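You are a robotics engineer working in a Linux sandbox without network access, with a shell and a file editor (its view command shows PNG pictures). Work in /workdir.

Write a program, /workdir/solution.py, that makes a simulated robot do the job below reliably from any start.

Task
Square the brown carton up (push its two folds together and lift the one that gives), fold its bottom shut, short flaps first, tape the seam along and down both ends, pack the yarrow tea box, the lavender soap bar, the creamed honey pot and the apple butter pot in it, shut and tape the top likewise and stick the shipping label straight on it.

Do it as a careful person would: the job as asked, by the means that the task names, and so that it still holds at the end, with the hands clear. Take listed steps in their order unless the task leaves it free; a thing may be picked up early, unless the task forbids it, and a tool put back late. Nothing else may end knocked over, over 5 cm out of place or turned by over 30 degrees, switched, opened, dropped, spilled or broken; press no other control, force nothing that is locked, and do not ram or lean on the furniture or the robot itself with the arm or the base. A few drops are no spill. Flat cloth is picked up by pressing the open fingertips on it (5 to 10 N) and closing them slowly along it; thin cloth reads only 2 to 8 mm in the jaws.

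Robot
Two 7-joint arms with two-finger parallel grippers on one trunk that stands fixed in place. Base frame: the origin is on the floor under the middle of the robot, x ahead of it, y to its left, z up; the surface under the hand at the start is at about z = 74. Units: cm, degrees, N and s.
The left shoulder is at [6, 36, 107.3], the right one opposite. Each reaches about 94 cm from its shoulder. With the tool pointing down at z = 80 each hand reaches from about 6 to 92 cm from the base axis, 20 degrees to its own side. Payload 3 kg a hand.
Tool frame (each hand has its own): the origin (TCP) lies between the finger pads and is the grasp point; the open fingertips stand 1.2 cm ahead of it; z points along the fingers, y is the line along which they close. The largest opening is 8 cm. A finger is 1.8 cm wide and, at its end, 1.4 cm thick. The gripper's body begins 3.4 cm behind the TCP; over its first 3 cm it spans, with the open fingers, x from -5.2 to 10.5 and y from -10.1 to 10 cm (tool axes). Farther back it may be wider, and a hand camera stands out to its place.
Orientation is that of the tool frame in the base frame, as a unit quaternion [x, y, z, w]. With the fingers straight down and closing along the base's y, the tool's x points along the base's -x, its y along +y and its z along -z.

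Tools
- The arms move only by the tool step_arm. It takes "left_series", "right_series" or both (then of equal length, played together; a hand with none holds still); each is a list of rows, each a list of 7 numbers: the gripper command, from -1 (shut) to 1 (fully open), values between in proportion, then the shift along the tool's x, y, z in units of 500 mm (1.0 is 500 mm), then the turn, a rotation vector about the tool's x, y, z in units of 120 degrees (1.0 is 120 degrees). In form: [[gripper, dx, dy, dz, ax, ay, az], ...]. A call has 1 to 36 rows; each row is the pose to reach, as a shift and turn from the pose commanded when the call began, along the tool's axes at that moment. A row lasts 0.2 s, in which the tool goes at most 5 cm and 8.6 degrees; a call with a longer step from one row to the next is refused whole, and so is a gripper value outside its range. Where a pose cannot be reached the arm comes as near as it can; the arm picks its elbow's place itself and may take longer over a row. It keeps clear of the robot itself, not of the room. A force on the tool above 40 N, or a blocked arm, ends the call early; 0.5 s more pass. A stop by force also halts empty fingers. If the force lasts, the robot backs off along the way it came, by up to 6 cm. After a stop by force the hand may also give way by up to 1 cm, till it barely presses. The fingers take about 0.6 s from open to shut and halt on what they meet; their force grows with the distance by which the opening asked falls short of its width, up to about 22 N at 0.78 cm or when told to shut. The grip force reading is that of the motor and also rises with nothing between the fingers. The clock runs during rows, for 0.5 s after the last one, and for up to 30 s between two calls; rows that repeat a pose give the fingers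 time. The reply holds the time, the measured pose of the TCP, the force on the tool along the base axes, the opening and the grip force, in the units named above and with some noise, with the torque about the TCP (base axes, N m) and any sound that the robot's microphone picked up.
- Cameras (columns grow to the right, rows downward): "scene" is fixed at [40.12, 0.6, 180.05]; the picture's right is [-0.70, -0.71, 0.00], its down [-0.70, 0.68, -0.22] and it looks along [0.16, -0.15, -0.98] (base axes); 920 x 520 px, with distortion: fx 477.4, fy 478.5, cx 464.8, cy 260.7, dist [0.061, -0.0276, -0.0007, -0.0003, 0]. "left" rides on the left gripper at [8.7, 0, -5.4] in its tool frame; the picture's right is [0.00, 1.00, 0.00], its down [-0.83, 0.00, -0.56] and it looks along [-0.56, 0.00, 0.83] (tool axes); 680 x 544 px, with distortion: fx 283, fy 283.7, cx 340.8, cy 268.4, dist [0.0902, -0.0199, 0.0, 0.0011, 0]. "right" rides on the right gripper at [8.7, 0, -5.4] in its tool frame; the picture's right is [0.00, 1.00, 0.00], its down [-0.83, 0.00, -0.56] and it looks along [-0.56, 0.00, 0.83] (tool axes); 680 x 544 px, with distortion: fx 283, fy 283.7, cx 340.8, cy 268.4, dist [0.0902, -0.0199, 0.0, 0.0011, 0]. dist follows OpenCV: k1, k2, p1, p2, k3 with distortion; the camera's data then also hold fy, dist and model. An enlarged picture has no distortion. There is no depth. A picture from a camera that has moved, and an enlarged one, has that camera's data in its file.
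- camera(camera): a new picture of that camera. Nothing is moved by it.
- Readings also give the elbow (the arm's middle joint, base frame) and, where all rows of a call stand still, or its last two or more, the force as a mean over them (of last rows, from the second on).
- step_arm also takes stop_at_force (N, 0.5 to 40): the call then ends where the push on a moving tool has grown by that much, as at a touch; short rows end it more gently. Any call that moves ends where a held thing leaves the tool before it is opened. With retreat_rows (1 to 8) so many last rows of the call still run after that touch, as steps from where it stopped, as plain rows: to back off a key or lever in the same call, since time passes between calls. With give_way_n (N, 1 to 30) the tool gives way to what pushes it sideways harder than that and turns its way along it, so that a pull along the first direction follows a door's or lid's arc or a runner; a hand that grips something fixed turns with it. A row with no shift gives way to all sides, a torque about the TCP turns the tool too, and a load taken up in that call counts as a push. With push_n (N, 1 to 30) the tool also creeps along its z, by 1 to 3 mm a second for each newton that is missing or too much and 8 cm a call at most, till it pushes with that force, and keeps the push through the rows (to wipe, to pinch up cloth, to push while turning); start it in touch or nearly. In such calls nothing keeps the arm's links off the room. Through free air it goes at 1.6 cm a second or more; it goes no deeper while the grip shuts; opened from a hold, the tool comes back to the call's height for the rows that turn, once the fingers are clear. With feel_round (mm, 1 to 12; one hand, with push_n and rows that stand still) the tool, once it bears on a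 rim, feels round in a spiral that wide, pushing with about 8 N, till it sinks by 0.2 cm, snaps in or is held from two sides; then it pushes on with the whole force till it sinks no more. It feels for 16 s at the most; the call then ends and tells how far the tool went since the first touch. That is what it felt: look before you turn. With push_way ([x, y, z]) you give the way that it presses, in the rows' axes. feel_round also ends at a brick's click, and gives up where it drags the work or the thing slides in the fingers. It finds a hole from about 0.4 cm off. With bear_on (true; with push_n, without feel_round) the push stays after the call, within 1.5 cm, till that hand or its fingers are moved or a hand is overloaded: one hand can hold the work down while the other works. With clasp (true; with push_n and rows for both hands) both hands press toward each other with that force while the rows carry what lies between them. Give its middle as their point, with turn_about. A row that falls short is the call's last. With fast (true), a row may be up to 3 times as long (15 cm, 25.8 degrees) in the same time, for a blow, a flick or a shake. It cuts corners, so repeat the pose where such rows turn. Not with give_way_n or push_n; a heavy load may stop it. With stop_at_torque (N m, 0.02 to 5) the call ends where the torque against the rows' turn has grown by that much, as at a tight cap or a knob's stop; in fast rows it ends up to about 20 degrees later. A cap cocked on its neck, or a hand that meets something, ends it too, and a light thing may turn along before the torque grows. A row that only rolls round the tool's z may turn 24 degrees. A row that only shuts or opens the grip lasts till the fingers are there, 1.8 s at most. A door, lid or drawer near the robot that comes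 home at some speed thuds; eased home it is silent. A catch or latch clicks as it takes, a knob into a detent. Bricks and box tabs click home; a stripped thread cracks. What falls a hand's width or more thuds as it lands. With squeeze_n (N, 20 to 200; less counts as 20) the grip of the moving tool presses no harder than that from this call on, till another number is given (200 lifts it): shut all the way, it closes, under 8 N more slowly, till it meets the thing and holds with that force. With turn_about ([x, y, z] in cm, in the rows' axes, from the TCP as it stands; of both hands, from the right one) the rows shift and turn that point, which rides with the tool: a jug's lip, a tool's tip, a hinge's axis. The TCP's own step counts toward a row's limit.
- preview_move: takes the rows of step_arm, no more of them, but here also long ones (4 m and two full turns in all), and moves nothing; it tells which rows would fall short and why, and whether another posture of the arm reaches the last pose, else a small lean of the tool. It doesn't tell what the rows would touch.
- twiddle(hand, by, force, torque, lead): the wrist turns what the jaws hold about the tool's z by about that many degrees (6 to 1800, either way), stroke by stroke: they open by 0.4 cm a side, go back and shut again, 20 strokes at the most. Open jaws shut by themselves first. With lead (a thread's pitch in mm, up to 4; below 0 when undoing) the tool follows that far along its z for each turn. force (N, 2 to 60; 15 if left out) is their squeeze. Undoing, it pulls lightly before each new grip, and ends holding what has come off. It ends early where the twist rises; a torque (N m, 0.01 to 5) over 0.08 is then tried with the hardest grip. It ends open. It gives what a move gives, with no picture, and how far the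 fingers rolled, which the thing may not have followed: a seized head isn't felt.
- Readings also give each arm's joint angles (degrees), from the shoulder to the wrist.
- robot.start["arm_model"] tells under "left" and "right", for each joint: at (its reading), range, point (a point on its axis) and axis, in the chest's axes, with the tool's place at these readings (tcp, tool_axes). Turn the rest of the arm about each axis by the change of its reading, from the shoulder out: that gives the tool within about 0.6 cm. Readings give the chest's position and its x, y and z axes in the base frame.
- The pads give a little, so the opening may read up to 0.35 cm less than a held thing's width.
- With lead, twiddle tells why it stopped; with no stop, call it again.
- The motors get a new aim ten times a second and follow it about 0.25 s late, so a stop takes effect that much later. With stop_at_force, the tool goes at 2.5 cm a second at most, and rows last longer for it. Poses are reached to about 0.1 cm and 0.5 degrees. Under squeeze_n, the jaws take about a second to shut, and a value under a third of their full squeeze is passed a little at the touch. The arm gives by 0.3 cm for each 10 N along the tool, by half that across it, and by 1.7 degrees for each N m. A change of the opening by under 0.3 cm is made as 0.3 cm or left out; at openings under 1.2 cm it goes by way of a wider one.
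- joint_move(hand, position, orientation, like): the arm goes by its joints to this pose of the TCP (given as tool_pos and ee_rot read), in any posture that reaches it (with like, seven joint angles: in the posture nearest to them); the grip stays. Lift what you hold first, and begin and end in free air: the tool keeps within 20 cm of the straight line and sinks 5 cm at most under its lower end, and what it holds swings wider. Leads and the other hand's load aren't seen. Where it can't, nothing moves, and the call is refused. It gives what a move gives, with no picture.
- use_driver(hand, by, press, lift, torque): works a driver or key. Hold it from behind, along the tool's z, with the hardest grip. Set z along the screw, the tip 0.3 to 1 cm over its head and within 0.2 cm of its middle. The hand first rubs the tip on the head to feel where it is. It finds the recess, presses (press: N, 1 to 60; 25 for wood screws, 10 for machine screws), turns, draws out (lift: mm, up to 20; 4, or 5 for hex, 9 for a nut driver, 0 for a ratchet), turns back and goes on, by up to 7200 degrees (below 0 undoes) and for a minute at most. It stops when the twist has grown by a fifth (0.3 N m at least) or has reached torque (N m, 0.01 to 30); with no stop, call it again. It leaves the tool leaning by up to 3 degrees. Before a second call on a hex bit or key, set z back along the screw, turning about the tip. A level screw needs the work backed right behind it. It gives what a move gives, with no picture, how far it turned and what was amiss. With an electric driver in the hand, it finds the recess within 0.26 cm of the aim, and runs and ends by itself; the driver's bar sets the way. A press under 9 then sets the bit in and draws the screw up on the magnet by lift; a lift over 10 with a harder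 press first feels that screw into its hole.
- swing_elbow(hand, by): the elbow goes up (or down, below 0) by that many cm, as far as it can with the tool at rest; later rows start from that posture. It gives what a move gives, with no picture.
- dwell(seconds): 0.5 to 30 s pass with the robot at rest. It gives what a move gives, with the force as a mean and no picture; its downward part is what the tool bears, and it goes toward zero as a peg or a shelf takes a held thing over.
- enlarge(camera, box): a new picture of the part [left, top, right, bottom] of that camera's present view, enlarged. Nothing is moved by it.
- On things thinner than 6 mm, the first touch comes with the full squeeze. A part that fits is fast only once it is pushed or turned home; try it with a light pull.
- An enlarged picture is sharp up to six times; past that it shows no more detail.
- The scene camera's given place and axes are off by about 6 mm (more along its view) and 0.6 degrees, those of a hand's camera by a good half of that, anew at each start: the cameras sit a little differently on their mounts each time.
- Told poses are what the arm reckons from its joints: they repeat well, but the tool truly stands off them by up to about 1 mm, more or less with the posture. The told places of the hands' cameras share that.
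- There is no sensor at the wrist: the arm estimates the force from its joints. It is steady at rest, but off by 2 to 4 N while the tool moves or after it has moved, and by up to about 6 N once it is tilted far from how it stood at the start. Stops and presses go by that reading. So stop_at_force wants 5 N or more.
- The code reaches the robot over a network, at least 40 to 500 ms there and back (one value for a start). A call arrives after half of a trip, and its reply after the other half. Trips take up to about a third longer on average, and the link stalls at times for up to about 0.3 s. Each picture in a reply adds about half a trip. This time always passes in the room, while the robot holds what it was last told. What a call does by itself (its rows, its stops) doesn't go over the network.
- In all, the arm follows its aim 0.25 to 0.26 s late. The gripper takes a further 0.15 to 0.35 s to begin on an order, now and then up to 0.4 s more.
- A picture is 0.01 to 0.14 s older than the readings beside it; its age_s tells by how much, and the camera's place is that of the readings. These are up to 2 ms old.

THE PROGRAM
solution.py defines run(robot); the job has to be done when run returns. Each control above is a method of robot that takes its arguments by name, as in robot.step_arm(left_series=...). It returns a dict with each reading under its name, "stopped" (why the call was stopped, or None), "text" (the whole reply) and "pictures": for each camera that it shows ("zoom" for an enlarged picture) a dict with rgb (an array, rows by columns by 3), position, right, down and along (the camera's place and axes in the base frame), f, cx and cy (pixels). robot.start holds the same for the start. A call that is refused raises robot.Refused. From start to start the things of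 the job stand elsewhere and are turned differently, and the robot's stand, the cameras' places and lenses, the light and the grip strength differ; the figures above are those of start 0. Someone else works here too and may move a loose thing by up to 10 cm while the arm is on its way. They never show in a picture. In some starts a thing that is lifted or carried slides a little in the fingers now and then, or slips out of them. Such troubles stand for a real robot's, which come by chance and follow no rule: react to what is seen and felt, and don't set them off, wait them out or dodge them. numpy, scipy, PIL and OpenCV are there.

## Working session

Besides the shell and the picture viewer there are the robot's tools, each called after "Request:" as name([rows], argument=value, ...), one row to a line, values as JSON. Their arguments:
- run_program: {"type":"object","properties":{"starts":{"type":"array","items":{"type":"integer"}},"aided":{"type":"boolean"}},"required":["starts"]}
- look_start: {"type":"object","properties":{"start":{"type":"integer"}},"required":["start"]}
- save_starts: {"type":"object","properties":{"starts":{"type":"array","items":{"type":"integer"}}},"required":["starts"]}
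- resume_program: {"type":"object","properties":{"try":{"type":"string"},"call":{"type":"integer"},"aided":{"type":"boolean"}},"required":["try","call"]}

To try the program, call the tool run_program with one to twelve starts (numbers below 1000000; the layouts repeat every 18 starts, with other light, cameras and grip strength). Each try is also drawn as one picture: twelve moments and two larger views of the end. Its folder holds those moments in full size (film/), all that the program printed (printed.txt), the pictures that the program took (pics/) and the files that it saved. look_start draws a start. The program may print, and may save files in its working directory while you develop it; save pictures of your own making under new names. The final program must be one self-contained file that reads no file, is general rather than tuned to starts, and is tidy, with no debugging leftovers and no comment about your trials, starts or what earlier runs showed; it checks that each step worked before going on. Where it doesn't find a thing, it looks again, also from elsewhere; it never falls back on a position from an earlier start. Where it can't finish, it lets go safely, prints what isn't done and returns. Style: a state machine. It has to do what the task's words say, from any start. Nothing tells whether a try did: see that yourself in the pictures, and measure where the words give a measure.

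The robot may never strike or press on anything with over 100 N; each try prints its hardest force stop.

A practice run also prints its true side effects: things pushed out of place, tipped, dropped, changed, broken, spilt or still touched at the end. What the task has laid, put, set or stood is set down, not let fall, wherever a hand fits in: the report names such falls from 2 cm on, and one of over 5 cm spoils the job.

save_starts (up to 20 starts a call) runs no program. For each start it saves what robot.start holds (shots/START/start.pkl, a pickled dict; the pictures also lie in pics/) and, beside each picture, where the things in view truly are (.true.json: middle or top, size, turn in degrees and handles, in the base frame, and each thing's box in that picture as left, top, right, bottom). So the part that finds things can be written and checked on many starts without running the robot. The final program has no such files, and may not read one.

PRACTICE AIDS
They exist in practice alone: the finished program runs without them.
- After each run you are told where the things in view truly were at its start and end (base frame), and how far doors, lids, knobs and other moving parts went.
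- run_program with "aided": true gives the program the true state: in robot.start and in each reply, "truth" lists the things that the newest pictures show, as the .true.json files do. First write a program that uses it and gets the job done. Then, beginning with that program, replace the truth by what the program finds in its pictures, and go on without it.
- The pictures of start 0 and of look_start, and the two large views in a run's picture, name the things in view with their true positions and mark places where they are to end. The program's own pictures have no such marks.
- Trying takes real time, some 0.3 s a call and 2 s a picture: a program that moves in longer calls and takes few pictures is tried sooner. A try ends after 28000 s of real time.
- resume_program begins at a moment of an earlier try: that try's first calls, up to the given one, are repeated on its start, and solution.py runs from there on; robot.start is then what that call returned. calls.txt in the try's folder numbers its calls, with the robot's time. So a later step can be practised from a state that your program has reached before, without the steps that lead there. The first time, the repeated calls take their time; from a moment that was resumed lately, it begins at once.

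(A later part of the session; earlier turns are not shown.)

```bash
cd /workdir; cat src/5_moves.py
```

```text
# ------------------------------------------------------------------------------------ paths of the hands

FINGER_EDGE = np.array([-0.9, 0, 1.2])
HOVER = 14.0
CLASP_DEPTH = 7.4  # under the rim of the carton, when it stands bottom up

# Where the flaps spring back to after each move.
LONG_SPREAD = dict(right=-70, left=-70)
SHORT_SHUT = dict(far=89, near=89)
LONG_AJAR = dict(right=45, left=45)
ALL_SHUT = dict(right=90, far=90, left=90, near=90)


class Move(NamedTuple):
    """What both hands do, with this opening, to bring the carton from a start to a goal."""
    start: Carton
    goal: Carton
    opening: float
    legs: list
    touching: tuple = (CARTON,)

    def carton_balls(self):
        way = self.start.way_to(self.goal, 4, 12) if self.start.stance == self.goal.stance else []
        return np.vstack([where.balls() for where in way + [self.goal]])


def leaning(camera_side, lean):
    """The tool points down and leans away from its camera's side by this angle."""
    return frame(-Z * cos(lean) + camera_side * sin(lean), x=camera_side)


def drag_flat(carton, goal, lean, nearer):
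    """Both hands press on the flat carton, so much nearer to their arms than is usual, and slide it to the goal."""
    def pads(hand, where, height):
        spot = where.at(7.5 - (15 + nearer / 2) * SIDE[hand], -nearer, TABLE + 2 * CARD + height)
        return Pose.placing(TIP, spot, leaning(-SIDE[hand] * where.ahead, lean))

    legs = [both(lambda hand: [pads(hand, carton, HOVER + 2), pads(hand, carton, 2)]),
            both(lambda hand: [pads(hand, carton, -0.35)], 0.5),
            both(lambda hand: [pads(hand, where, -0.35) for where in carton.way_to(goal)], 1.5),
            both(lambda hand: [pads(hand, goal, 1.5)], 0.7),
            both(lambda hand: [pads(hand, goal, HOVER + 2)])]
    return Move(carton, goal, 5.2, legs)


def fold_stop(carton, shift=0.0, lean=8.0):
    """The left fingers stand against the fold that stays on the table."""
    height = np.interp(lean, [8, 29], [0.28, 1.1])
    spot = carton.at(shift - LENGTH / 2 - 0.4, 0, TABLE + height)
    return Pose.placing(FINGER_EDGE, spot, leaning(-carton.ahead, -lean))


def push_folds(carton, harder=0.0):
    """The hands push the two folds together, and the right one lifts its fold until the carton gapes."""
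    def fold(inward, height):
        return Pose.placing(FINGER_EDGE, carton.at(LENGTH / 2 + WIDTH + 0.4 - inward, 0, TABLE + 0.4 + height),
                            leaning(carton.ahead, 6))

    def arc(angle, slack=0.0):
        return fold(1 + WIDTH * (1 - cos(angle)) - 0.35 * sin(angle) - slack, WIDTH * (sin(angle) - 0.035))

    stop, wide = fold_stop(carton), fold_stop(carton, -0.5)
    squeeze = [fold(inward + harder, height)
               for inward, height in ((1.5, 0), (1.9, 0.7), (2.3, 1.4), (2.7, 2.1), (3.0, 2.8))]
    rise = [arc(angle) for angle in steps(25, 60, 5)]
    sink = [arc(angle, 0.3) for angle in steps(55, 20, 5)] + [arc(20, 2)]
    legs = [Leg({LEFT: [wide.raised(HOVER + 6), wide.raised(2.5)], RIGHT: [fold(-0.5, HOVER + 6), fold(-0.5, 2.5)]}),
            Leg({LEFT: [wide, stop], RIGHT: [fold(-0.5, 0), fold(0, 0)]}, 0.8),
            Leg({LEFT: [stop] * len(squeeze), RIGHT: squeeze}, 0.25),
            Leg({LEFT: [stop] * len(rise), RIGHT: rise}, 0.8),
            Leg({LEFT: [stop] * len(sink), RIGHT: sink}, 1.5),
            Leg({LEFT: [wide.raised(2), wide.raised(HOVER + 6)], RIGHT: [sink[-1].raised(2), sink[-1].raised(HOVER)]})]
    return Move(carton, replace(carton, corner=15), 5.2, legs)


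def square_up(carton, along, hold=10):
    """The right fingers cradle the lifted fold and lead it over, past square, so that it springs back to square.
    The left hand pushes the carton so far along meanwhile, and holds it until its own friction does."""
    R = frame(-Z - 0.3 * carton.ahead, y=-carton.ahead)
    gape = min(carton.corner, 80)

    def shift(angle):
        return np.interp(angle, [gape + 4, max(60, gape + 8)], [0, along])

    def cradle(angle, outward, height):
        fold = carton.at(shift(angle) + LENGTH / 2 + WIDTH * cos(angle) + 0.3 + outward, 0,
                         TABLE + 2 * CARD + WIDTH * sin(angle) + height)
        return Pose.placing(np.array([0, -3.0, -0.6]), fold, R)

    def stop(angle):
        return fold_stop(carton, shift(angle), np.interp(angle, [56, 82], [8, 29]))

    wide, rise = stop(gape).moved(-0.5 * carton.ahead), steps(gape, 88, 4)
    aside = stop(88).moved(4 * Z - 4 * carton.ahead)
    clear = fold_stop(carton, -4).raised(HOVER + 6)
    over, free = steps(88, 134, 4), cradle(134, -0.3, -0.8)
    legs = [Leg({LEFT: [wide.raised(HOVER + 6), wide.raised(2.5)],
                 RIGHT: [cradle(gape, 1.2, HOVER + 2), cradle(gape, 1.2, 3)]}),
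            Leg({LEFT: [wide, stop(gape)], RIGHT: [cradle(gape, 1.2, 0.2), cradle(gape, -0.5, 0.2)]}, 0.6),
            Leg({LEFT: [stop(angle) for angle in rise],
                 RIGHT: [cradle(angle, -0.35, 0.15) for angle in rise]}, 1.0, swing=3),
            Leg({LEFT: [stop(88)], RIGHT: [cradle(88, -0.3, -0.9)]}, 0.3),
            Leg({LEFT: [aside, aside.raised(6), clear], RIGHT: [cradle(88, -0.3, -0.9)] * 3}, 2.5),
            Leg({LEFT: [clear] * len(over), RIGHT: [cradle(angle, -0.3, -0.8) for angle in over]}, 1.0, wait=hold),
            Leg({LEFT: [clear], RIGHT: [free.moved(10 * Z + 4 * carton.ahead)]}, 0.6),
            Leg({LEFT: [clear], RIGHT: [free.moved(22 * Z + 6 * carton.ahead)]})]
    return Move(carton, carton.put(carton.at(along, 0, 0), corner=92), 6, legs)


def roll(start, take, goal, put, half, angle, pitches):
    """The hands clasp two walls at the height `take`, lift the carton, roll it away from the robot about the line
    between them, and set it down at the height `put`. Start and goal are that line's middle, and head across it."""
    def clasp(hand, where, height, rolled, slack):
        pitch, inward = np.interp(rolled, [0, angle], pitches), -SIDE[hand] * where.aside
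        up, edge = turn(where.aside, rolled) @ Z, 0.9 * np.clip(pitch / 3, -1, 1)
        wall = where.at(0, SIDE[hand] * (half + CARD + slack), height)
        R = frame(inward * cos(pitch) - up * sin(pitch), x=-up)
        return Pose.placing(TIP - edge * X, wall + edge * up, R)

    def watch(hand):
        above = clasp(hand, start, take + HOVER, 0, 4)
        return Pose(above.p + 4 * Z, leaning(SIDE[hand] * start.aside, -45))

    high = TABLE + 20
    return [both(lambda hand: [watch(hand), clasp(hand, start, take + HOVER, 0, 4), clasp(hand, start, take, 0, 2.5)]),
            both(lambda hand: [clasp(hand, start, take, 0, -0.7)], 0.5),
            both(lambda hand: [clasp(hand, start, high, 0, -0.7)], 1.0),
            both(lambda hand: [clasp(hand, where, high, 0, -0.7) for where in start.way_to(goal)], 1.0, 0, 3),
            both(lambda hand: [clasp(hand, goal, high, rolled, -0.7) for rolled in steps(0, angle, 6)], 1.0, 0, 4),
            both(lambda hand: [clasp(hand, goal, put + 1.5, angle, -0.7)], 1.5),
            both(lambda hand: [clasp(hand, goal, put, angle, -0.7)], 0.4),
            both(lambda hand: [clasp(hand, goal, put, angle, 2)], 1.0),
            both(lambda hand: [clasp(hand, goal, put + 18, angle, 5)])]


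def stand_up(carton, goal):
    """The lying carton is clasped by its short walls and stood on its top flaps."""
    up_the_wall = 12.0
    start = Thing(*carton.at(up_the_wall * cos(carton.corner), 0, 0)[:2], carton.yaw + 90)
    end = Thing(*goal.at(0, WIDTH / 2 - up_the_wall, 0)[:2], goal.yaw - 90)
    take, put = TABLE + CARD + up_the_wall * sin(carton.corner), TABLE + FLAP + WALL / 2 + 0.05
    return Move(carton, goal, 6, roll(start, take, end, put, LENGTH / 2, 90, (6, 0)))


def turn_over(carton, site):
    """The carton is clasped by its long walls and stood on its taped bottom."""
    goal, take, put = replace(site, stance=UPRIGHT), carton.rim - CLASP_DEPTH, TABLE + CARD + CLASP_DEPTH + 0.05
    return Move(carton, goal, OPEN, roll(carton, take, goal, put, WIDTH / 2, 180, (13, -13)))


def shift_inverted(carton, site):
    """The carton is clasped by its long walls and set on the site, still bottom up."""
    goal, height = carton.put(site.place, yaw=site.yaw), carton.rim - CLASP_DEPTH
    return Move(carton, goal, OPEN, roll(carton, height, goal, height + 0.05, WIDTH / 2, 0, (13, 13)))


def shove(carton, aside, hand):
    """One hand slides the open carton sideways, with its fingers against the inside of a long wall."""
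    out, goal = np.sign(aside) * carton.aside, carton.put(carton.at(0, aside, 0))

    def fingers(where, slack):
        spot = where.at(0, 0, carton.rim - 2.2) + (WIDTH / 2 - slack) * out
        return Pose.placing(FINGER_EDGE, spot, leaning(-out, -10))

    legs = [Leg({hand: [fingers(carton, 1.5).raised(HOVER + 4), fingers(carton, 1.5).raised(4)]}),
            Leg({hand: [fingers(carton, 1.5), fingers(goal, -0.1), fingers(goal, 1.5)]}, 0.8),
            Leg({hand: [fingers(goal, 1.5).raised(HOVER + 4)]})]
    return Move(carton, goal, OPEN, legs)


def on_flap(hinge, out, angle, reach, lean, face=1, slack=0.0):
    """The fingertips on the outer (1) or inner (-1) face of a flap, this far from its hinge."""
    way, normal = Z * cos(angle) - out * sin(angle), out * cos(angle) + Z * sin(angle)
    tip = hinge + reach * way + face * normal * (CARD / 2 + slack + 0.9 * abs(cos(angle + lean)))
    return Pose.placing(TIP, tip, leaning(out, -lean))


def long_hinge(carton, hand):
    return carton.at(0, SIDE[hand] * (WIDTH + CARD) / 2, carton.rim), SIDE[hand] * carton.aside


def spread_long_flaps(carton, site):
    """The hands bend the long flaps out of the way from inside, and bring the carton to the site by them.
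    The carton lags behind their turn, so they turn a little farther."""
    def inside(hand, where, angle, slack=0.0):
        return on_flap(*long_hinge(where, hand), angle, 6.5, 15, -1, slack)

    def entry(hand):
        return inside(hand, carton, np.clip(carton.left if hand == LEFT else carton.right, -35, 25), 1.5)

    goal = carton.put(site.place, yaw=site.yaw, **LONG_SPREAD)
    beyond = replace(goal, yaw=goal.yaw + np.clip((goal.yaw - carton.yaw) / 5, -7, 7))
    legs = [both(lambda hand: [entry(hand).raised(HOVER), entry(hand).raised(3)]),
            both(lambda hand: [entry(hand)] + [inside(hand, carton, angle) for angle in (-35, -40)], 1.2),
            both(lambda hand: [inside(hand, where, -40) for where in carton.way_to(beyond)], 1.5, 0, 4),
            both(lambda hand: [inside(hand, goal, angle) for angle in steps(-40, -120, 8)], 1.6, 5),
            both(lambda hand: [inside(hand, goal, angle) for angle in steps(-110, -50, 10)], 1.6),
            both(lambda hand: [inside(hand, goal, -50).raised(HOVER)])]
    return Move(carton, goal, OPEN, legs)


def fold_short_flaps(carton, hold=8):
    """The hands fold the short flaps far past shut, so that they spring back to shut."""
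    def outside(hand, angle, slack=0.0):
        end = SIDE[hand] * np.sign(carton.yaw)
        hinge = carton.at(end * (LENGTH + CARD) / 2, 0, carton.rim - CARD)
        return on_flap(hinge, end * carton.ahead, angle, np.interp(angle, [100, 150], [4.6, 3.6]),
                       np.interp(angle, [100, 140], [12, 5]), 1, slack)

    first = min(carton.far, carton.near, 60)
    legs = [both(lambda hand: [outside(hand, first, 1.8).raised(HOVER), outside(hand, first, 1.8).raised(4)]),
            both(lambda hand: [outside(hand, first, 1.8)], 2),
            both(lambda hand: [outside(hand, angle) for angle in steps(first, 155, 8)], 1.6, hold),
            both(lambda hand: [outside(hand, angle) for angle in steps(155, 60, 10)], 1.6),
            both(lambda hand: [outside(hand, 60).raised(HOVER)])]
    return Move(carton, replace(carton, **SHORT_SHUT), OPEN, legs)


def fold_long_flaps(carton, site, hold=18):
    """The hands raise the long flaps by their edges, bring the carton to the site by them and hold them shut.
    While the flaps lean out the fingers stay upright, or they would wedge the light carton off the table."""
    def outside(hand, where, angle, slack=0.0):
        hinge, out = long_hinge(where, hand)
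        lean, reach = np.interp(angle, [-15, 5, 30, 80], [0, 22, 22, 30]), np.interp(angle, [-30, 0], [7.0, 6.5])
        if angle > -lean:
            return on_flap(hinge, out, angle, reach, lean, 1, slack)
        R = leaning(out, -lean)
        edge = hinge + FLAP * (Z * cos(angle) - out * sin(angle))
        return Pose.placing(TIP, edge + R @ [1.08 + slack, 0, FLAP - reach], R)

    first = float(np.clip(min(carton.left, carton.right) - 5, -75, -10))
    goal = carton.put(site.place, yaw=site.yaw, **LONG_AJAR)
    legs = [both(lambda hand: [outside(hand, carton, first, 1.5).raised(height) for height in (HOVER + 2, 4)]),
            both(lambda hand: [outside(hand, carton, first, 1.5)], 2),
            both(lambda hand: [outside(hand, carton, angle) for angle in steps(first, 0, 7)], 1.2),
            both(lambda hand: [outside(hand, where, 0) for where in carton.way_to(goal)], 1.5, 0, 4),
            both(lambda hand: [outside(hand, goal, angle) for angle in steps(0, 92, 7.5)], 1.0, hold),
            both(lambda hand: [outside(hand, goal, angle) for angle in steps(80, 30, 10)], 1.6),
            both(lambda hand: [outside(hand, goal, 30).raised(HOVER)])]
    return Move(carton, goal, OPEN, legs)


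def on_lid(carton, ahead, aside, height, R):
    return Pose.placing(TIP, carton.at(ahead, aside, carton.lid + height), R)


# The gun is taken with the tool pitched; its weight then turns it until its handle rests on the hand's camera.
GUN_GRASP, GUN_PITCH, GUN_REST, GUN_JAWS = -3.7, 15.0, 19.0, 4.4
ROLLER = np.array([-17.8 * cos(GUN_REST), -3.05, 17.8 * sin(GUN_REST)])
GUN_BALLS = np.array([(-7.4 * cos(GUN_REST), 2.45, 7.4 * sin(GUN_REST), 6.0), (*ROLLER, 2.0)])


def fetch_gun(gun, home, carton=None):
    """Gives the legs to reach for the gun, to lift it, to lay it in its home and to leave it.
    Only for a carton is it lifted high, and then well away from the bench's end."""
    take, put = (Pose(where.on_handle(GUN_GRASP), leaning(-where.ahead, -GUN_PITCH)) for where in (gun, home))
    way_up = [put.raised(6)]
    if carton:
        inward = put.moved(np.clip((carton.y - home.y - 26) / 2, 0, 12) * Y)
        way_up = [inward.raised(6), inward.raised(carton.lid + 11 - TABLE)]
    return ([Leg({RIGHT: [take.raised(HOVER), take.raised(4)]}), Leg({RIGHT: [take]}, 0.5)],
            [Leg({RIGHT: [take.raised(4)]}, 1.0), Leg({RIGHT: way_up}, 2.5, swing=5)],
            [Leg({RIGHT: way_up[::-1] + [put.raised(4)]}, 2.5, swing=5), Leg({RIGHT: [put]}, 0.4)],
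            [Leg({RIGHT: [put.raised(4)]}, 1.5), Leg({RIGHT: [put.raised(HOVER + 6)]})])


def tip_gun(gun, turned, lean):
    """The gun on its edge is taken by its roll and leant toward the bench's middle, so that it comes to lie on a side.
    Gives the legs to reach for it, to lean it and to leave it."""
    way = np.sign(gun.aside[1]) * gun.aside
    take = Pose.placing(3.2 * Z, gun.blocks()[1].centre, leaning(-heading(gun.yaw + turned), lean))
    foot = gun.at(0, 0, TABLE) + 2.6 * way
    turns = [turn(np.cross(Z, way), angle) for angle in steps(0, 48, 8)]
    leant = [Pose(foot + R @ (take.p - foot) + 0.3 * Z, R @ take.R) for R in turns]
    off = leant[-1].moved(-6 * leant[-1].R[:, 2])
    return ([Leg({RIGHT: [take.raised(HOVER), take.raised(4)]}), Leg({RIGHT: [take]}, 0.5)],
            [Leg({RIGHT: leant}, 1.0, swing=4)],
            [Leg({RIGHT: [off]}, 0.6), Leg({RIGHT: [off.raised(HOVER)]})])


def flip_gun(gun, goal, side, way_round):
    """The gun is lifted by its handle's end until it hangs, swung so that it leans the other way, and laid down with
    its roller dragging. The roller is on the camera's side first (1) or last (-1). Gives legs as `fetch_gun` does."""
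    grasp, length, sweep = -13.4, 28.6, way_round * ((way_round * (goal.yaw - gun.yaw) + 180) % 360)

    def hand(place, share):
        return Pose(place, leaning(side * heading(gun.yaw + share * sweep), side * 25 * (1 - 2 * share)))

    def laying(lean, drag):
        ahead, up = length * (1 - sin(lean)) + 2.9 * cos(lean) + drag, length * cos(lean) + 2.9 * (sin(lean) - 1)
        return hand(goal.on_handle(grasp) + ahead * goal.ahead + up * Z, 1)

    take, put = hand(gun.on_handle(grasp) + 0.3 * Z, 0), laying(90, 0)
    hanging = np.array([(0, 2.5, 17, 8), (0, -3, 25, 4)])
    sink = [laying(lean, (90 - lean) / 20) for lean in steps(22, 85, 7)]
    lifted, above = take.moved((length + 2) * Z + 0.4 * (put.p - take.p)), laying(22, 9).raised(2.5)
    over = [hand(lifted.p + share * (above.p - lifted.p), share) for share in steps(0, 1, 0.125)]
    return ([Leg({RIGHT: [take.raised(HOVER), take.raised(4)]}), Leg({RIGHT: [take]}, 0.5)],
            [Leg({RIGHT: [lifted]}, 1.0), Leg({RIGHT: over}, 1.5, swing=4, load=(hanging,))],
            [Leg({RIGHT: sink}, 1.0), Leg({RIGHT: [put]}, 0.4)],
            [Leg({RIGHT: [put.raised(4)]}, 1.5), Leg({RIGHT: [put.raised(HOVER + 6)]})])


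class Taping(NamedTuple):
    hover: list
    to_far_end: list
    to_lid: list
    far_half: list
    to_near_end: list
    on_near_end: list
    down_near_end: list
    cuts: list
    leave: list


def tape_seam(carton, shift=0):
    """The left fingers straddle the seam and hold both flaps down, while the gun goes up the far end and over the lid.
    Then they move to the left flap to steady the carton, and the gun goes down the near end and tips to cut the tape.
    The gun's path is shifted by what its roller has felt."""
    def gun(ahead, height, lean):
        R = turn(carton.aside, -lean) @ frame(carton.aside * cos(GUN_REST) - Z * sin(GUN_REST), x=Z)
        return Pose.placing(ROLLER, carton.at(ahead, 0, carton.lid + height) + shift, R)

    def straddle(height):
        return on_lid(carton, -9, 0, 0.5 + height, leaning(-carton.ahead, -22))

    def steady(height):
        return on_lid(carton, 6, 6, 0.6 + height, leaning(carton.aside, -28))

    def leg(left, right, step, swing=3):
        count = max(len(left), len(right))
        right = [gun(*stop) for stop in right]
        poses = {LEFT: left * (count // len(left)), RIGHT: right * (count // len(right))}
        return Leg(poses, step, swing=swing, load=(GUN_BALLS,))

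    above, halfway, past, end = (15, 6, 15), (3.5, 1.15, 13), (-5, 1.15, 25), (-13.25, -4.25)
    holding, steadying = [straddle(-1.2)], [steady(-0.8)]
    far_corner = [(12.7, -2, 12), (12.7, -0.1, 12), (12.9, 0.9, 12),
                  (12.4, 1.35, 15), (11.7, 1.3, 15), (11.5, 1.15, 15)]
    near_corner = [(-9, 1.15, 40), (-12.2, 1.2, 50), (-14.0, 0.9, 50), (-14.0, -0.6, 50)]
    aside = [straddle(7).moved(17 * carton.aside), steady(6).moved(9 * carton.aside - 6 * carton.ahead)]
    return Taping([leg([straddle(HOVER + 2)], [(15, 10, 15)], 3, 5)],
                  [leg([straddle(7)], [above], 3),
                   leg([straddle(0.5), straddle(-0.3), *holding], [above], 0.5),
                   leg(holding, [(15, 0, 12), (14.7, -5.2, 12)], 2),
                   leg(holding, [(12.8, -5.2, 12)], 0.5)],
                  [leg(holding, far_corner, 0.5)],
                  [leg(holding, [halfway], 0.5), leg([straddle(4)], [halfway], 1), leg(aside, [halfway], 4, 8)],
                  [leg([steady(3).moved(3 * carton.aside)], [past], 0.6),
                   leg([steady(0.5), *steadying], [past], 0.4),
                   leg(steadying, near_corner, 0.5, 2)],
                  [leg(steadying, [(-13.4, -0.8, 50)], 0.3)],
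                  [leg(steadying, [(-13.25, -1, 50), (*end, 50)], 0.5)],
                  [leg(steadying, [(*end, lean)], 0.5, 2) for lean in (35, 29, 23)],
                  [leg([*steadying, steady(4)], [(-16, -5, 35)], 0.8),
                   leg([steady(HOVER).moved(6 * carton.aside)], [(-16, 7, 25)], 3)])


def whole_taping(carton, gun, home):
    reach, lift, lower, _ = fetch_gun(gun, home, carton)
    legs = sum(tape_seam(carton), reach + lift) + lower
    return Move(carton, replace(carton, sealed=True, **ALL_SHUT), OPEN, legs, (CARTON, GUN))


def watch_end(carton, hand, end, out, height):
    """The hand's camera looks down on the lid and on one end."""
    return [Leg({hand: [on_lid(carton, out * end, 0, height, leaning(end * carton.ahead, 0))]})]


class Way(NamedTuple):
    """How a good is carried: about the left hand's yaw as it takes it and as it puts it, its lean, and the lift."""
    yaw: float
    goal_yaw: float
    lean: float
    height: float


def carry(good, goal, way):
    """Gives the legs to reach for the good, to lift and bring it, to lower it and to leave it. A wide turn is made
    nearer to the shoulder. A box comes down a little aside, clear of the carton's wall."""
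    kind, (yaw, goal_yaw, lean, height) = good.kind, way

    def holding(thing, about):
        yaw = about if kind.round else about + wrap(thing.yaw - about, 180)
        grasp = thing.place - kind.off_centre * heading(yaw) + (thing.top - kind.depth) * Z
        return Pose(grasp, leaning(-heading(yaw), lean))

    take, put = holding(good, yaw), holding(goal, goal_yaw)
    lifted, aside = take.raised(height), put.moved(-0.4 * kind.off_centre * heading(goal_yaw))
    above = aside.raised(lifted.p[2] - put.p[2])
    bow = abs(goal_yaw - yaw) / 30 * heading(150)
    over = [Pose(lifted.toward(above, share).p + bow * sin(180 * share),
                 leaning(-heading(yaw + share * (goal_yaw - yaw)), lean)) for share in steps(0, 1, 0.125)[1:-1]]
    return ([Leg({LEFT: [take.raised(9), take.raised(3.5)]}), Leg({LEFT: [take]}, 0.5)],
            [Leg({LEFT: [take.raised(2)]}, 1.0), Leg({LEFT: [lifted, *over, above]}, 3.5)],
            [Leg({LEFT: [aside.raised(6), put.raised(3)]}, 2.5), Leg({LEFT: [put.raised(-0.15)]}, 0.4)],
            [Leg({LEFT: [put.raised(3)]}, 1.5), Leg({LEFT: [put.raised(9), above]})])


def slide(good, goal, hand, yaw, roll):
    """Fingertips press on a good that cannot be taken, and slide it over the table. With a roll, the hand is open
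    and presses with its outer finger alone and short of the middle, which reaches farther."""
    R = leaning(-heading(yaw), 0 if roll else 8) @ turn(X, -roll)
    pad = TIP + np.sign(roll) * (OPEN / 2 * Y + 1.9 * (cos(roll) * Y + sin(roll) * Z))

    def pads(where, height):
        return Pose.placing(pad, where.place + (good.top + height) * Z, R)

    return [Leg({hand: [pads(good, 10), pads(good, 1.5)]}), Leg({hand: [pads(good, -0.3)]}, 0.4),
            Leg({hand: [pads(goal, -0.3)]}, 0.8), Leg({hand: [pads(goal, 1.5)]}, 0.6), Leg({hand: [pads(goal, 10)]})]


def label_hold(way, pitch):
    return frame(way * cos(pitch) - Z * sin(pitch), x=np.cross(Z, way))


def peel_label(label):
    """The left hand pinches the label's free end and peels it up. Gives the legs before and while it holds it."""
    pinch = Pose.placing(TIP, label.at(1.6 - Label.LENGTH / 2, 0, label.z + 0.6), label_hold(label.ahead, 38))
    back = pinch.moved(-4 * label.ahead)
    peel = [pinch.moved(up * Z - off * label.ahead) for off, up in ((1, 1), (2, 3), (3, 6), (5, 10))]
    return ([Leg({LEFT: [back.moved(9 * Z - 4 * label.ahead), back]}), Leg({LEFT: [pinch]}, 1.0)],
            [Leg({LEFT: peel}, 0.6), Leg({LEFT: [pinch.moved(18 * Z - 8 * label.ahead)]}, 2.5)])


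LABEL_ASIDE = 4.4


def lay_label(carton):
    """The label's far end comes down first and the rest is rolled on. Gives the legs before and after letting go."""
    def tip(ahead, height, pitch):
        return on_lid(carton, ahead, LABEL_ASIDE, height, label_hold(carton.ahead, pitch))

    roll_on = [tip(-0.3, 7.6, 40), tip(-1.8, 5.6, 47), tip(-2.9, 3.2, 54), tip(-3.1, 2.7, 55)]
    return ([Leg({LEFT: [tip(-1, 16, 40)]}, 2.0), Leg({LEFT: [tip(-0.3, 9, 40)]}, 2.0),
             Leg({LEFT: roll_on}, 0.6, swing=3)],
            [Leg({LEFT: [tip(-5, 2.9, 55), tip(-9, 4, 55)]}, 0.5), Leg({LEFT: [tip(-9, HOVER, 55)]})])


def press_label(label):
    """The shut fingers press the label down.
    Gives the legs to come, those to near, press and leave each spot, and those to go."""
    def pads(ahead, height):
        return Pose.placing(TIP, label.at(ahead, 0, label.z + height), leaning(-label.ahead, 0))

    spots = (4.3, 1.4, -1.4, -4.3)
    return ([Leg({LEFT: [pads(spots[0], HOVER), pads(spots[0], 2)]})],
            [(Leg({LEFT: [pads(ahead, 2), pads(ahead, 0.8)]}, 1.0), Leg({LEFT: [pads(ahead, -0.8)]}, 0.2),
              Leg({LEFT: [pads(ahead, 2)]}, 1.0)) for ahead in spots],
            [Leg({LEFT: [pads(spots[-1], HOVER)]})])
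```

```bash
cd /workdir; cat src/1_base.py src/4_arms.py
```

```text
"""Sets up the brown carton, packs it, tapes it shut and labels it, with two arms.

The job is a state machine (class Job). Each state looks at the things it needs, works out the hands'
paths from what it saw, picks arm postures that keep clear of the room, moves, and checks the result.
Lengths are in cm, angles in degrees and forces in N, all in the robot's base frame.
"""
from collections import Counter
from contextlib import contextmanager
from dataclasses import dataclass, replace
from functools import lru_cache
from itertools import product
from typing import NamedTuple

import cv2
import numpy as np
from scipy.optimize import least_squares
from scipy.spatial.transform import Rotation

LEFT, RIGHT = HANDS = ("left", "right")
SIDE = {LEFT: 1, RIGHT: -1}
OTHER = {LEFT: RIGHT, RIGHT: LEFT}
X, Y, Z = np.eye(3)
TABLE = 74.0


class Trouble(Exception):
    """A step did not go as it should."""


class Cramped(Trouble):
    """The arms cannot make a move where the things stand."""


class Blocked(Cramped):
    """A thing stands in the room, given as balls, that a move needs."""

    def __init__(self, name, balls):
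        super().__init__(f"the {name} is in the way")
        self.name, self.balls = name, balls


class Moved(Trouble):
    """A thing is no longer where the move was planned for."""


class Lost(Trouble):
    """A thing is not where it ought to be."""


# ------------------------------------------------------------------------------------------ geometry

def sin(degrees):
    return np.sin(np.radians(degrees))


def cos(degrees):
    return np.cos(np.radians(degrees))


def wrap(angle, period=360):
    return (angle + period / 2) % period - period / 2


def unit(v):
    return v / np.linalg.norm(v, axis=-1, keepdims=True)


def heading(yaw):
    return np.array([cos(yaw), sin(yaw), 0.0])


def yaw_of(v):
    return float(np.degrees(np.arctan2(v[1], v[0])))


def turn(axis, degrees):
    return Rotation.from_rotvec(axis * np.radians(degrees)).as_matrix()


def frame(z, x=None, y=None):
    """The axes, as columns, with this z and with x or y as near as can be to the given one."""
    z = unit(z)
    x = np.cross(y, z) if x is None else x - z * (x @ z)
    return np.column_stack([unit(x), np.cross(z, unit(x)), z])


def steps(first, last, size):
    """Even steps of at most this size, both ends included."""
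    return np.linspace(first, last, int(np.ceil(abs(last - first) / size)) + 1)


class Pose(NamedTuple):
    p: np.ndarray
    R: np.ndarray

    @staticmethod
    def placing(tool_point, at, R):
        """The pose with these axes that brings a point of the tool to a place."""
        return Pose(at - R @ tool_point, R)

    def moved(self, shift):
        return Pose(self.p + shift, self.R)

    def raised(self, height):
        return self.moved(height * Z)

    def turn_to(self, other):
        return Rotation.from_matrix(self.R.T @ other.R).as_rotvec(degrees=True)

    def rows_to(self, other, step, swing):
        far, wide = np.linalg.norm(other.p - self.p), np.linalg.norm(self.turn_to(other))
        return max(1, int(np.ceil(max(far / step, wide / swing))))

    def toward(self, other, share):
        swung = Rotation.from_rotvec(self.turn_to(other) * share, degrees=True).as_matrix()
        return Pose(self.p + (other.p - self.p) * share, self.R @ swung)


@lru_cache
def outline(half, round):
    """Points along the edges of a block of this half size, and the way the edge runs at each."""
    if round:
        rim = np.array([heading(yaw) for yaw in steps(0, 360, 40 / half[0])[1:]])
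        return np.vstack([rim * half[0] + end * half[2] * Z for end in (1, -1)]), np.vstack([np.cross(Z, rim)] * 2)
    edges = [(np.roll([along, one * half[i - 2], two * half[i - 1]], i), np.eye(3)[i])
             for i in range(3) if half[i] > 0.6 for one, two in product((1, -1), repeat=2)
             for along in steps(0.4 - half[i], half[i] - 0.4, 0.9)]
    return tuple(map(np.array, zip(*edges)))


class Block(NamedTuple):
    """A cuboid, which may be sheared a little, or a cylinder round its third axis."""
    centre: np.ndarray
    axes: np.ndarray
    half: np.ndarray
    round: bool = False

    @staticmethod
    def standing(place, yaw, size, foot=TABLE, round=False):
        return Block(np.array([place[0], place[1], foot + size[2] / 2]), turn(Z, yaw), np.array(size) / 2, round)

    def edges(self):
        points, ways = outline(tuple(self.half.round(3)), self.round)
        return self.centre + points @ self.axes.T, ways @ self.axes.T

    def distance(self, points):
        """How far the points are outside the block; below zero inside."""
        local = (points - self.centre) @ self.axes
        over = np.abs(local) - self.half
        if self.round:
            over = np.stack([np.hypot(local[..., 0], local[..., 1]) - self.half[0], over[..., 2]], -1)
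        return np.linalg.norm(np.maximum(over, 0), axis=-1) + np.minimum(over.max(-1), 0)

    def hides(self, eye, points):
        """Which of the points lie behind the block, seen from the eye."""
        half = self.half * ([0.85, 0.85, 1] if self.round else 1) - 0.03
        inverse = np.linalg.inv(self.axes)
        start, rays = inverse @ (eye - self.centre), inverse @ (points - eye).T + 1e-9
        one, two = (-half - start)[:, None] / rays, (half - start)[:, None] / rays
        enter, leave = np.minimum(one, two).max(0), np.maximum(one, two).min(0)
        return (enter < leave) & (enter < 1) & (leave > 0)


# ---------------------------------------------------------------------------------------------- arms

TIP = np.array([0, 0, 1.2])
OPEN, SHUT = 8.0, 0.0

# Balls (x, y, z, radius) in the tool's frame that cover the gripper's body and camera, and the link behind it.
HAND_BALLS = np.array([(0, y, -5.3, 1.9) for y in np.linspace(-8.3, 8.3, 9)]
                      + [(0, y, -8.0, 3.0) for y in np.linspace(-7, 7, 5)]
                      + [(-3.6, 0, -6.5, 2.2), (9.3, 0, -6.8, 2.1), (5.5, 0, -8.2, 1.8)]
                      + [(0, 0, -13, 4.6), (-4.5, 4.5, -14.2, 3.4), (0, 0, -17.5, 5.0), (0, 0, -22, 5.0)])
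LINK_RADII = np.array([8, 7, 6.5, 6.5, 6.5, 6.5, 6.5, 6.5, 6, 6, 6, 6.5, 6, 6])


def hand_balls(opening, load=()):
    fingers = [(0, side * (opening / 2 + out), z, radius)
               for side in (1, -1) for out, z, radius in ((0.7, 0.3, 0.9), (1.0, -1.2, 1.1), (1.4, -2.6, 1.4))]
    return np.vstack([HAND_BALLS, fingers, *load])


def carried(balls, p, R):
    """Balls of the tool's frame in the base frame, for each of the poses."""
    centres = p[..., None, :] + balls[:, :3] @ np.swapaxes(R, -1, -2)
    return np.concatenate([centres, np.broadcast_to(balls[:, 3:], centres.shape[:-1] + (1,))], -1)


def room(balls, blocks):
    """The least gap between each set of balls and the blocks."""
    gaps = [(block.distance(balls[..., :3]) - balls[..., 3]).min(-1) for block in blocks]
    return np.min(gaps, 0) if gaps else np.full(balls.shape[:-2], 99.0)


def gap(one, two):
    """The least gap between sets of balls."""
    a, b = one[..., :3], two[..., :3]
    square = (a * a).sum(-1)[..., :, None] + (b * b).sum(-1)[..., None, :] - 2 * a @ np.swapaxes(b, -1, -2)
    return (np.sqrt(np.maximum(square, 0)) - one[..., :, None, 3] - two[..., None, :, 3]).min((-1, -2))


class Arm:
    """The kinematics of one arm. Postures are joint angles in radians, and come in batches."""
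    NATURAL = np.radians([0, 15, 0, 110, 0, 55, -45])
    STRETCHED = np.radians(40)

    def __init__(self, model, chest, chest_axes):
        self.at = np.radians(model["at"])
        self.low, self.high = np.radians(model["range"]).T
        self.low[3] = max(self.low[3], self.STRETCHED)
        self.points = np.array(model["point"]) @ chest_axes + chest
        self.axes = unit(np.array(model["axis"]) @ chest_axes)
        self.tool = Pose(np.array(model["tcp"]) @ chest_axes + chest, (np.array(model["tool_axes"]) @ chest_axes).T)
        self.cross = np.array([np.cross(np.eye(3), axis) for axis in self.axes])

    def forward(self, q):
        """The tool's place and axes, and a point on each joint's axis with that axis."""
        R, t = np.broadcast_to(np.eye(3), q.shape[:-1] + (3, 3)), 0
        points, axes = [], []
        for i, K in enumerate(self.cross):
            points.append(R @ self.points[i] + t)
            axes.append(R @ self.axes[i])
            angle = (q[..., i] - self.at[i])[..., None, None]
            R = R @ (np.eye(3) + np.sin(angle) * K + (1 - np.cos(angle)) * (K @ K))
            t = points[i] - R @ self.points[i]
        return R @ self.tool.p + t, R @ self.tool.R, np.stack(points, -2), np.stack(axes, -2)

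    def pose(self, q):
        return Pose(*self.forward(q)[:2])

    def solve(self, pose, q, rounds):
        """Moves each posture to the pose by the least turn of its joints, as the robot does; tells which got there."""
        for done in range(rounds + 1):
            p, R, points, axes = self.forward(q)
            miss = np.hstack([(pose.p - p) / 30, Rotation.from_matrix(pose.R @ np.swapaxes(R, 1, 2)).as_rotvec()])
            size = np.linalg.norm(miss, axis=1)
            if done == rounds or size.max() < 1e-3:
                return q, size < 4e-3
            lever = np.concatenate([np.cross(axes, p[:, None] - points) / 30, axes], 2)
            damped = np.swapaxes(lever, 1, 2) @ lever + 1e-3 * np.eye(6)
            change = (lever @ np.linalg.solve(damped, miss[..., None]))[..., 0]
            change *= np.minimum(1, 0.4 / (np.abs(change).max(1, keepdims=True) + 1e-9))
            q = np.clip(q + change, self.low + 0.04, self.high - 0.04)

    def postures(self, pose, now):
        """A spread of postures that reach the pose."""
        spread = np.random.default_rng(0).normal(size=(90, 7)) * [0.8, 0.4, 0.8, 0.3, 0.8, 0.6, 1.6]
        q, there = self.solve(pose, np.clip(np.vstack([now, self.NATURAL + spread]), self.low, self.high), 25)
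        distinct = []
        for posture in q[there]:
            if all(np.abs(posture - other).max() > 0.2 for other in distinct):
                distinct.append(posture)
        return np.reshape(distinct, (-1, 7))

    def follow(self, poses, q):
        """The courses of the postures that can follow the poses to the end."""
        course = q[:, None]
        for pose in poses:
            if len(course):
                q, there = self.solve(pose, course[:, -1], 5)
                course = np.concatenate([course, q[:, None]], 1)[there]
        return course[:, 1:]

    def margin(self, q):
        return np.degrees(np.minimum(q - self.low, self.high - q).min(-1))

    def balls(self, q, hand):
        """The balls that cover the arm's links, and those of the hand."""
        p, R, points, axes = self.forward(q)
        shoulder, upper, elbow, wrist = (points[..., i, :] for i in (0, 2, 3, 5))
        forearm = axes[..., 4, :] * np.sign((axes[..., 4, :] * (wrist - elbow)).sum(-1, keepdims=True))
        centres = np.stack([shoulder - 14 * Z, shoulder,
                            *(shoulder + share * (upper - shoulder) for share in (0.28, 0.55, 0.82)),
                            elbow - 4 * axes[..., 3, :], elbow + 4 * axes[..., 3, :],
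                            *(wrist - back * forearm for back in (30, 23, 16, 9, 2)),
                            wrist - 5 * axes[..., 5, :], wrist + 5 * axes[..., 5, :]], -2)
        links = np.concatenate([centres, np.broadcast_to(LINK_RADII[:, None], centres.shape[:-1] + (1,))], -1)
        return links, carried(hand, p, R)


@dataclass
class Leg:
    """A stretch of a move: the poses for each hand that takes part, the pace in cm a row, a wait at its end,
    the pace in degrees a row, and balls that cover what the right hand holds."""
    poses: dict
    step: float = 4.5
    wait: float = 0.0
    swing: float = 8.0
    load: tuple = ()


def both(poses_of, *pace):
    return Leg({hand: list(poses_of(hand)) for hand in HANDS}, *pace)


def rows_of(start, leg, step, swing):
    """The leg's poses, filled in so that the hands keep time with each other."""
    rows, last = {hand: [] for hand in leg.poses}, start
    for poses in zip(*leg.poses.values()):
        goal = dict(zip(leg.poses, poses))
        count = max(last[hand].rows_to(goal[hand], step, swing) for hand in goal)
        for hand in goal:
            rows[hand] += [last[hand].toward(goal[hand], (k + 1) / count) for k in range(count)]
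        last = goal
    return rows


def paths_of(legs, step):
    """The poses of the hands through all the legs; a hand waits where a leg leaves it out."""
    last = {hand: poses[0] for leg in legs[::-1] for hand, poses in leg.poses.items()}
    paths = {hand: [] for hand in last}
    for leg in legs:
        rows = rows_of(last, leg, step, 2.4 * step)
        for hand in paths:
            paths[hand] += rows.get(hand, [last[hand]] * len(next(iter(rows.values()))))
            last[hand] = paths[hand][-1]
    return paths


def swept(legs, opening):
    """The balls that cover the grippers and their loads all along the legs."""
    last, balls = {hand: poses[0] for leg in legs[::-1] for hand, poses in leg.poses.items()}, []
    for leg in legs:
        for hand, poses in rows_of(last, leg, 2.5, 6).items():
            last[hand] = poses[-1]
            own = hand_balls(opening, leg.load * (hand == RIGHT))
            balls.append(carried(own, *map(np.array, zip(*poses))).reshape(-1, 4))
    return np.vstack(balls)


class Plan(NamedTuple):
    cost: float
    postures: dict


class Rig:
    """Moves the arms and keeps them clear of each other and of the things in the room."""

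    def __init__(self, robot, things):
        self.robot, self.things, self.reading = robot, things, robot.start
        chest, axes = np.array(self.reading["chest position"]), np.array(self.reading["chest axes"])
        self.arms = {hand: Arm(self.reading["arm_model"][hand], chest, axes) for hand in HANDS}
        self.aim = {hand: self.pose(hand) for hand in HANDS}
        self.opening = {hand: OPEN for hand in HANDS}
        self.load, self.held = dict.fromkeys(HANDS, ()), {}
        self.sounds, self.trail = "", []

    def pose(self, hand):
        axes = Rotation.from_quat(self.reading[hand + "_ee_rot"]).as_matrix()
        return Pose(np.array(self.reading[hand + "_tool_pos"]), axes)

    def posture(self, hand):
        return np.radians(self.reading[hand + "_joint angles"])

    def force(self, hand):
        return np.array(self.reading[hand + "_ft_force"])

    def give(self, hand, point):
        """How far a point of the tool is pushed off its aim."""
        pose, aim = self.pose(hand), self.aim[hand]
        return pose.p - aim.p + (pose.R - aim.R) @ point

    def width(self, hand):
        return self.reading[hand + "_width"]

    def balls(self, hand, q=None):
        own = hand_balls(self.width(hand), self.load[hand])
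        return self.arms[hand].balls(self.posture(hand) if q is None else q, own)

    def things_with(self, carton):
        return {**self.things, CARTON: carton} if carton else self.things

    def blocks(self, carton=None):
        return [block for thing in self.things_with(carton).values() for block in thing.blocks()]

    # ---- planning

    def check(self, legs, opening, touching, carton=None):
        """Makes sure that the grippers meet nothing besides the things that they are meant to touch."""
        balls = swept(legs, opening)
        for name, thing in sorted(self.things_with(carton).items(), key=lambda entry: entry[0] in KINDS):
            if name not in touching and room(balls, thing.blocks()) < 0.15:
                raise Blocked(name, balls)

    def plan(self, legs, opening, touching, carton=None):
        """Picks the postures in which to begin the legs, with the carton as it is or as given.
        An arm that takes no part rests."""
        self.check(legs, opening, touching, carton)
        paths = paths_of(legs, 5)
        hands = list(paths)
        options, blocks = {}, self.blocks(carton)
        for hand in hands:
            arm, now = self.arms[hand], self.posture(hand)
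            courses = arm.follow(paths[hand], arm.postures(paths[hand][0], now))
            if not len(courses):
                raise Cramped(f"the {hand} arm does not reach")
            links, gripper = arm.balls(courses[:, ::2], hand_balls(opening, self.load[hand]))
            clear = room(links[..., 2:, :], blocks).min(1)
            cost = (self.crowding(clear) + np.maximum(0, 20 - arm.margin(courses).min(1)) ** 2 / 30
                    + 0.4 * np.linalg.norm(courses[:, 0] - now, axis=1)
                    + 0.4 * np.abs(np.diff(courses, axis=1)).max(2).sum(1))
            best = np.argsort(cost)[:14]
            options[hand] = courses[best, 0], np.concatenate([links, gripper], -2)[best], cost[best], clear[best]
        for hand in set(HANDS) - set(hands):
            rest = self.rest_posture(hand)
            options[hand] = [rest], np.concatenate(self.balls(hand, rest))[None, None], np.zeros(1), np.full(1, 99.0)
        (_, left, left_cost, left_clear), (_, right, right_cost, right_clear) = options[LEFT], options[RIGHT]
        apart = np.array([gap(one, right).min(1) for one in left])
        cost = left_cost[:, None] + right_cost + self.crowding(apart)
        i, j = np.unravel_index(cost.argmin(), cost.shape)
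        if min(apart[i, j], left_clear[i], right_clear[j]) < 0.3:
            raise Cramped("the arms have no room")
        return Plan(cost[i, j], {hand: options[hand][0][k] for hand, k in zip(HANDS, (i, j))})

    @staticmethod
    def crowding(clearance):
        return np.maximum(0, 6 - clearance) ** 2 / 2 + 100 * (clearance < 0.3)

    def route(self, hand, goal):
        """Postures that lead to the goal through free air, or None."""
        arm, now, blocks = self.arms[hand], self.posture(hand), self.blocks()
        other = np.concatenate(self.balls(OTHER[hand]))

        def clearance(q):
            links, gripper = self.balls(hand, q)
            return np.min([room(links[..., 2:, :], blocks), room(gripper, blocks),
                           gap(np.concatenate([links, gripper], -2), other), gap(gripper, links[..., :5, :])], 0)

        def raised(q):
            return arm.solve(arm.pose(q).raised(8), q[None], 10)[0][0]

        share = np.linspace(0, 1, 13)[:, None]
        wanted = min(3.0, *(clearance(np.array([now, goal])) - 0.3))
        noise = np.random.default_rng(0).normal(size=(60, 7)) * np.linspace(0.1, 0.7, 60)[:, None]
        middles = np.clip((now + goal) / 2 + noise, arm.low + 0.15, arm.high - 0.15)
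        routes = [[now, goal], [now, raised(now), raised(goal), goal]] + [[now, middle, goal] for middle in middles]
        routes += [[now, raised(now), middle, raised(goal), goal] for middle in middles]
        for route in routes:
            if clearance(np.vstack([a + share * (b - a) for a, b in zip(route, route[1:])])).min() >= wanted:
                return route
        return None

    # ---- moving

    def call(self, control, **arguments):
        try:
            self.reading = control(**arguments)
        except self.robot.Refused as refusal:
            raise Trouble(f"a move was refused: {refusal}")
        self.sounds += " ".join(line for line in self.reading["text"].splitlines() if "heard" in line)
        emptied = any(self.width(hand) < width - 0.8 for hand, width in self.held.items())
        if emptied or "left the tool" in str(self.reading["stopped"]):
            self.aim = {hand: self.pose(hand) for hand in HANDS}
            self.trail, self.load, self.held = [], dict.fromkeys(HANDS, ()), {}
            raise Lost("a thing has slipped out of the fingers")

    def play(self, rows, **options):
        """Plays the rows, and tells why they were stopped, if they were."""
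        for first in range(0, len(next(iter(rows.values()))), 36):
            part, series = {hand: [self.aim[hand]] + poses[first:first + 36] for hand, poses in rows.items()}, {}
            for hand, (aim, *poses) in part.items():
                series[hand + "_series"] = [np.r_[self.opening[hand] / 4 - 1, (pose.p - aim.p) @ aim.R / 50,
                                                  aim.turn_to(pose) / 120].tolist() for pose in poses]
            self.call(self.robot.step_arm, **series, **options)
            stopped = self.reading["stopped"] or ("out of reach" if "out of reach" in self.reading["text"] else None)
            self.aim.update({hand: self.pose(hand) if stopped else poses[-1] for hand, poses in part.items()})
            if stopped:
                off = [[self.aim[hand].rows_to(pose, 0.1, 0.5) for pose in poses] for hand, poses in part.items()]
                done = np.sum(off, 0).argmin()
                part = {hand: poses[:max(done, 1)] for hand, poses in part.items()}
            self.trail.append((part, dict(self.opening)))
            if stopped:
                return stopped
        return None

    def perform(self, *legs, **options):
        """Plays the legs, which are all for the same hands, in as few calls as their waits allow."""
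        rows, start = {}, dict(self.aim)
        for leg in legs:
            for hand, poses in rows_of(start, leg, leg.step, leg.swing).items():
                rows[hand] = rows.get(hand, []) + poses
                start[hand] = poses[-1]
            if leg.wait or leg is legs[-1]:
                stopped, rows = self.play(rows, **options), {}
                if stopped:
                    raise Trouble(f"the arm stopped: {stopped}")
            if leg.wait:
                self.call(self.robot.dwell, seconds=min(leg.wait, 30))

    def feel(self, leg, force):
        """Plays a leg until it ends or the hand meets this force; tells whether it did."""
        return self.play(rows_of(self.aim, leg, leg.step, leg.swing), stop_at_force=force) is not None

    def creep(self, hand, step, bears):
        """Moves the hand on step by step until `bears` says that it is enough, and gives the shift."""
        start = self.aim[hand].p
        for _ in range(18):
            if bears():
                return self.aim[hand].p - start
            self.perform(Leg({hand: [self.aim[hand].moved(step)] * 3}))
        raise Trouble("the hand meets nothing")

    def grip(self, openings, **options):
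        changed = {hand: opening for hand, opening in openings.items() if options or opening != self.opening[hand]}
        self.opening.update(changed)
        for hand in (hand for hand in changed if changed[hand] > SHUT):
            self.load[hand], _ = (), self.held.pop(hand, None)
        if changed:
            self.play({hand: [self.aim[hand]] * 4 for hand in changed}, **options)

    def back_out(self):
        """Takes the hands back the way they came, and lets go of things where they were taken."""
        try:
            for rows, openings in self.trail[::-1]:
                self.grip(openings)
                self.perform(Leg({hand: poses[::-1] for hand, poses in rows.items()}))
        finally:
            self.trail = []

    def come_free(self):
        """Backs out, sets down whatever a hand still holds, and opens the hands in free air."""
        self.back_out()
        for hand, width in dict(self.held).items():
            self.feel(Leg({hand: [self.aim[hand].raised(TABLE + 2 - self.aim[hand].p[2])]}, 0.5), 10)
            self.grip({hand: min(width + 2, OPEN)})
        for hand in HANDS:
            if room(self.balls(hand)[1], self.blocks()) < 3:
                self.play(rows_of(self.aim, Leg({hand: [self.aim[hand].raised(10)]}), 2, 8))
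        self.grip(dict.fromkeys(HANDS, OPEN))
        self.trail = []

    def swing(self, hand, route):
        """Follows a route by joint moves, in pieces so short that the tool neither strays nor sinks far in one."""
        arm = self.arms[hand]
        for start, end in zip(route, route[1:]):
            places = arm.forward(np.linspace(start, end, 9))[0]
            stray = np.linalg.norm(places - np.linspace(places[0], places[-1], 9), axis=1).max()
            if stray > 12 or places[:, 2].min() < min(places[[0, -1], 2]) - 2.5 or np.abs(end - start).max() > 2:
                self.swing(hand, [start, (start + end) / 2, end])
            elif np.abs(end - start).max() > 0.05:
                pose = arm.pose(end)
                self.call(self.robot.joint_move, hand=hand, position=pose.p.tolist(), like=np.degrees(end).tolist(),
                          orientation=Rotation.from_matrix(pose.R).as_quat().tolist())
                self.aim[hand] = self.pose(hand)
                if self.reading["stopped"]:
                    raise Trouble(f"the arm stopped: {self.reading['stopped']}")

    def natural(self, hand, pose):
        return self.arms[hand].solve(pose, Arm.NATURAL[None], 40)[0][0]

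    def rest_posture(self, hand):
        """High beside the work, with the camera on it."""
        pose = Pose(np.array([54, 36 * SIDE[hand] - 16, 113]), frame(-Z, x=-heading(-75 * SIDE[hand])))
        return self.natural(hand, pose)

    def rest(self):
        self.bring({hand: self.rest_posture(hand) for hand in HANDS})

    def begin(self, plan):
        self.bring(dict(plan.postures))

    def bring(self, goals):
        """Brings the arms into these postures; where they are in each other's way, one steps aside."""
        self.trail = []
        for _ in range(3):
            for hand in list(goals):
                fits = all(gap(np.concatenate(self.balls(hand, goals[hand])), np.concatenate(self.balls(other))) > 3
                           for other in goals if other != hand)
                route = self.route(hand, goals[hand]) if fits else None
                if route:
                    self.swing(hand, route)
                    del goals[hand]
            if not goals:
                return
            for hand in goals:
                self.swing(hand, self.route(hand, self.rest_posture(hand)) or [])
        raise Trouble("the arms find no free way")
```

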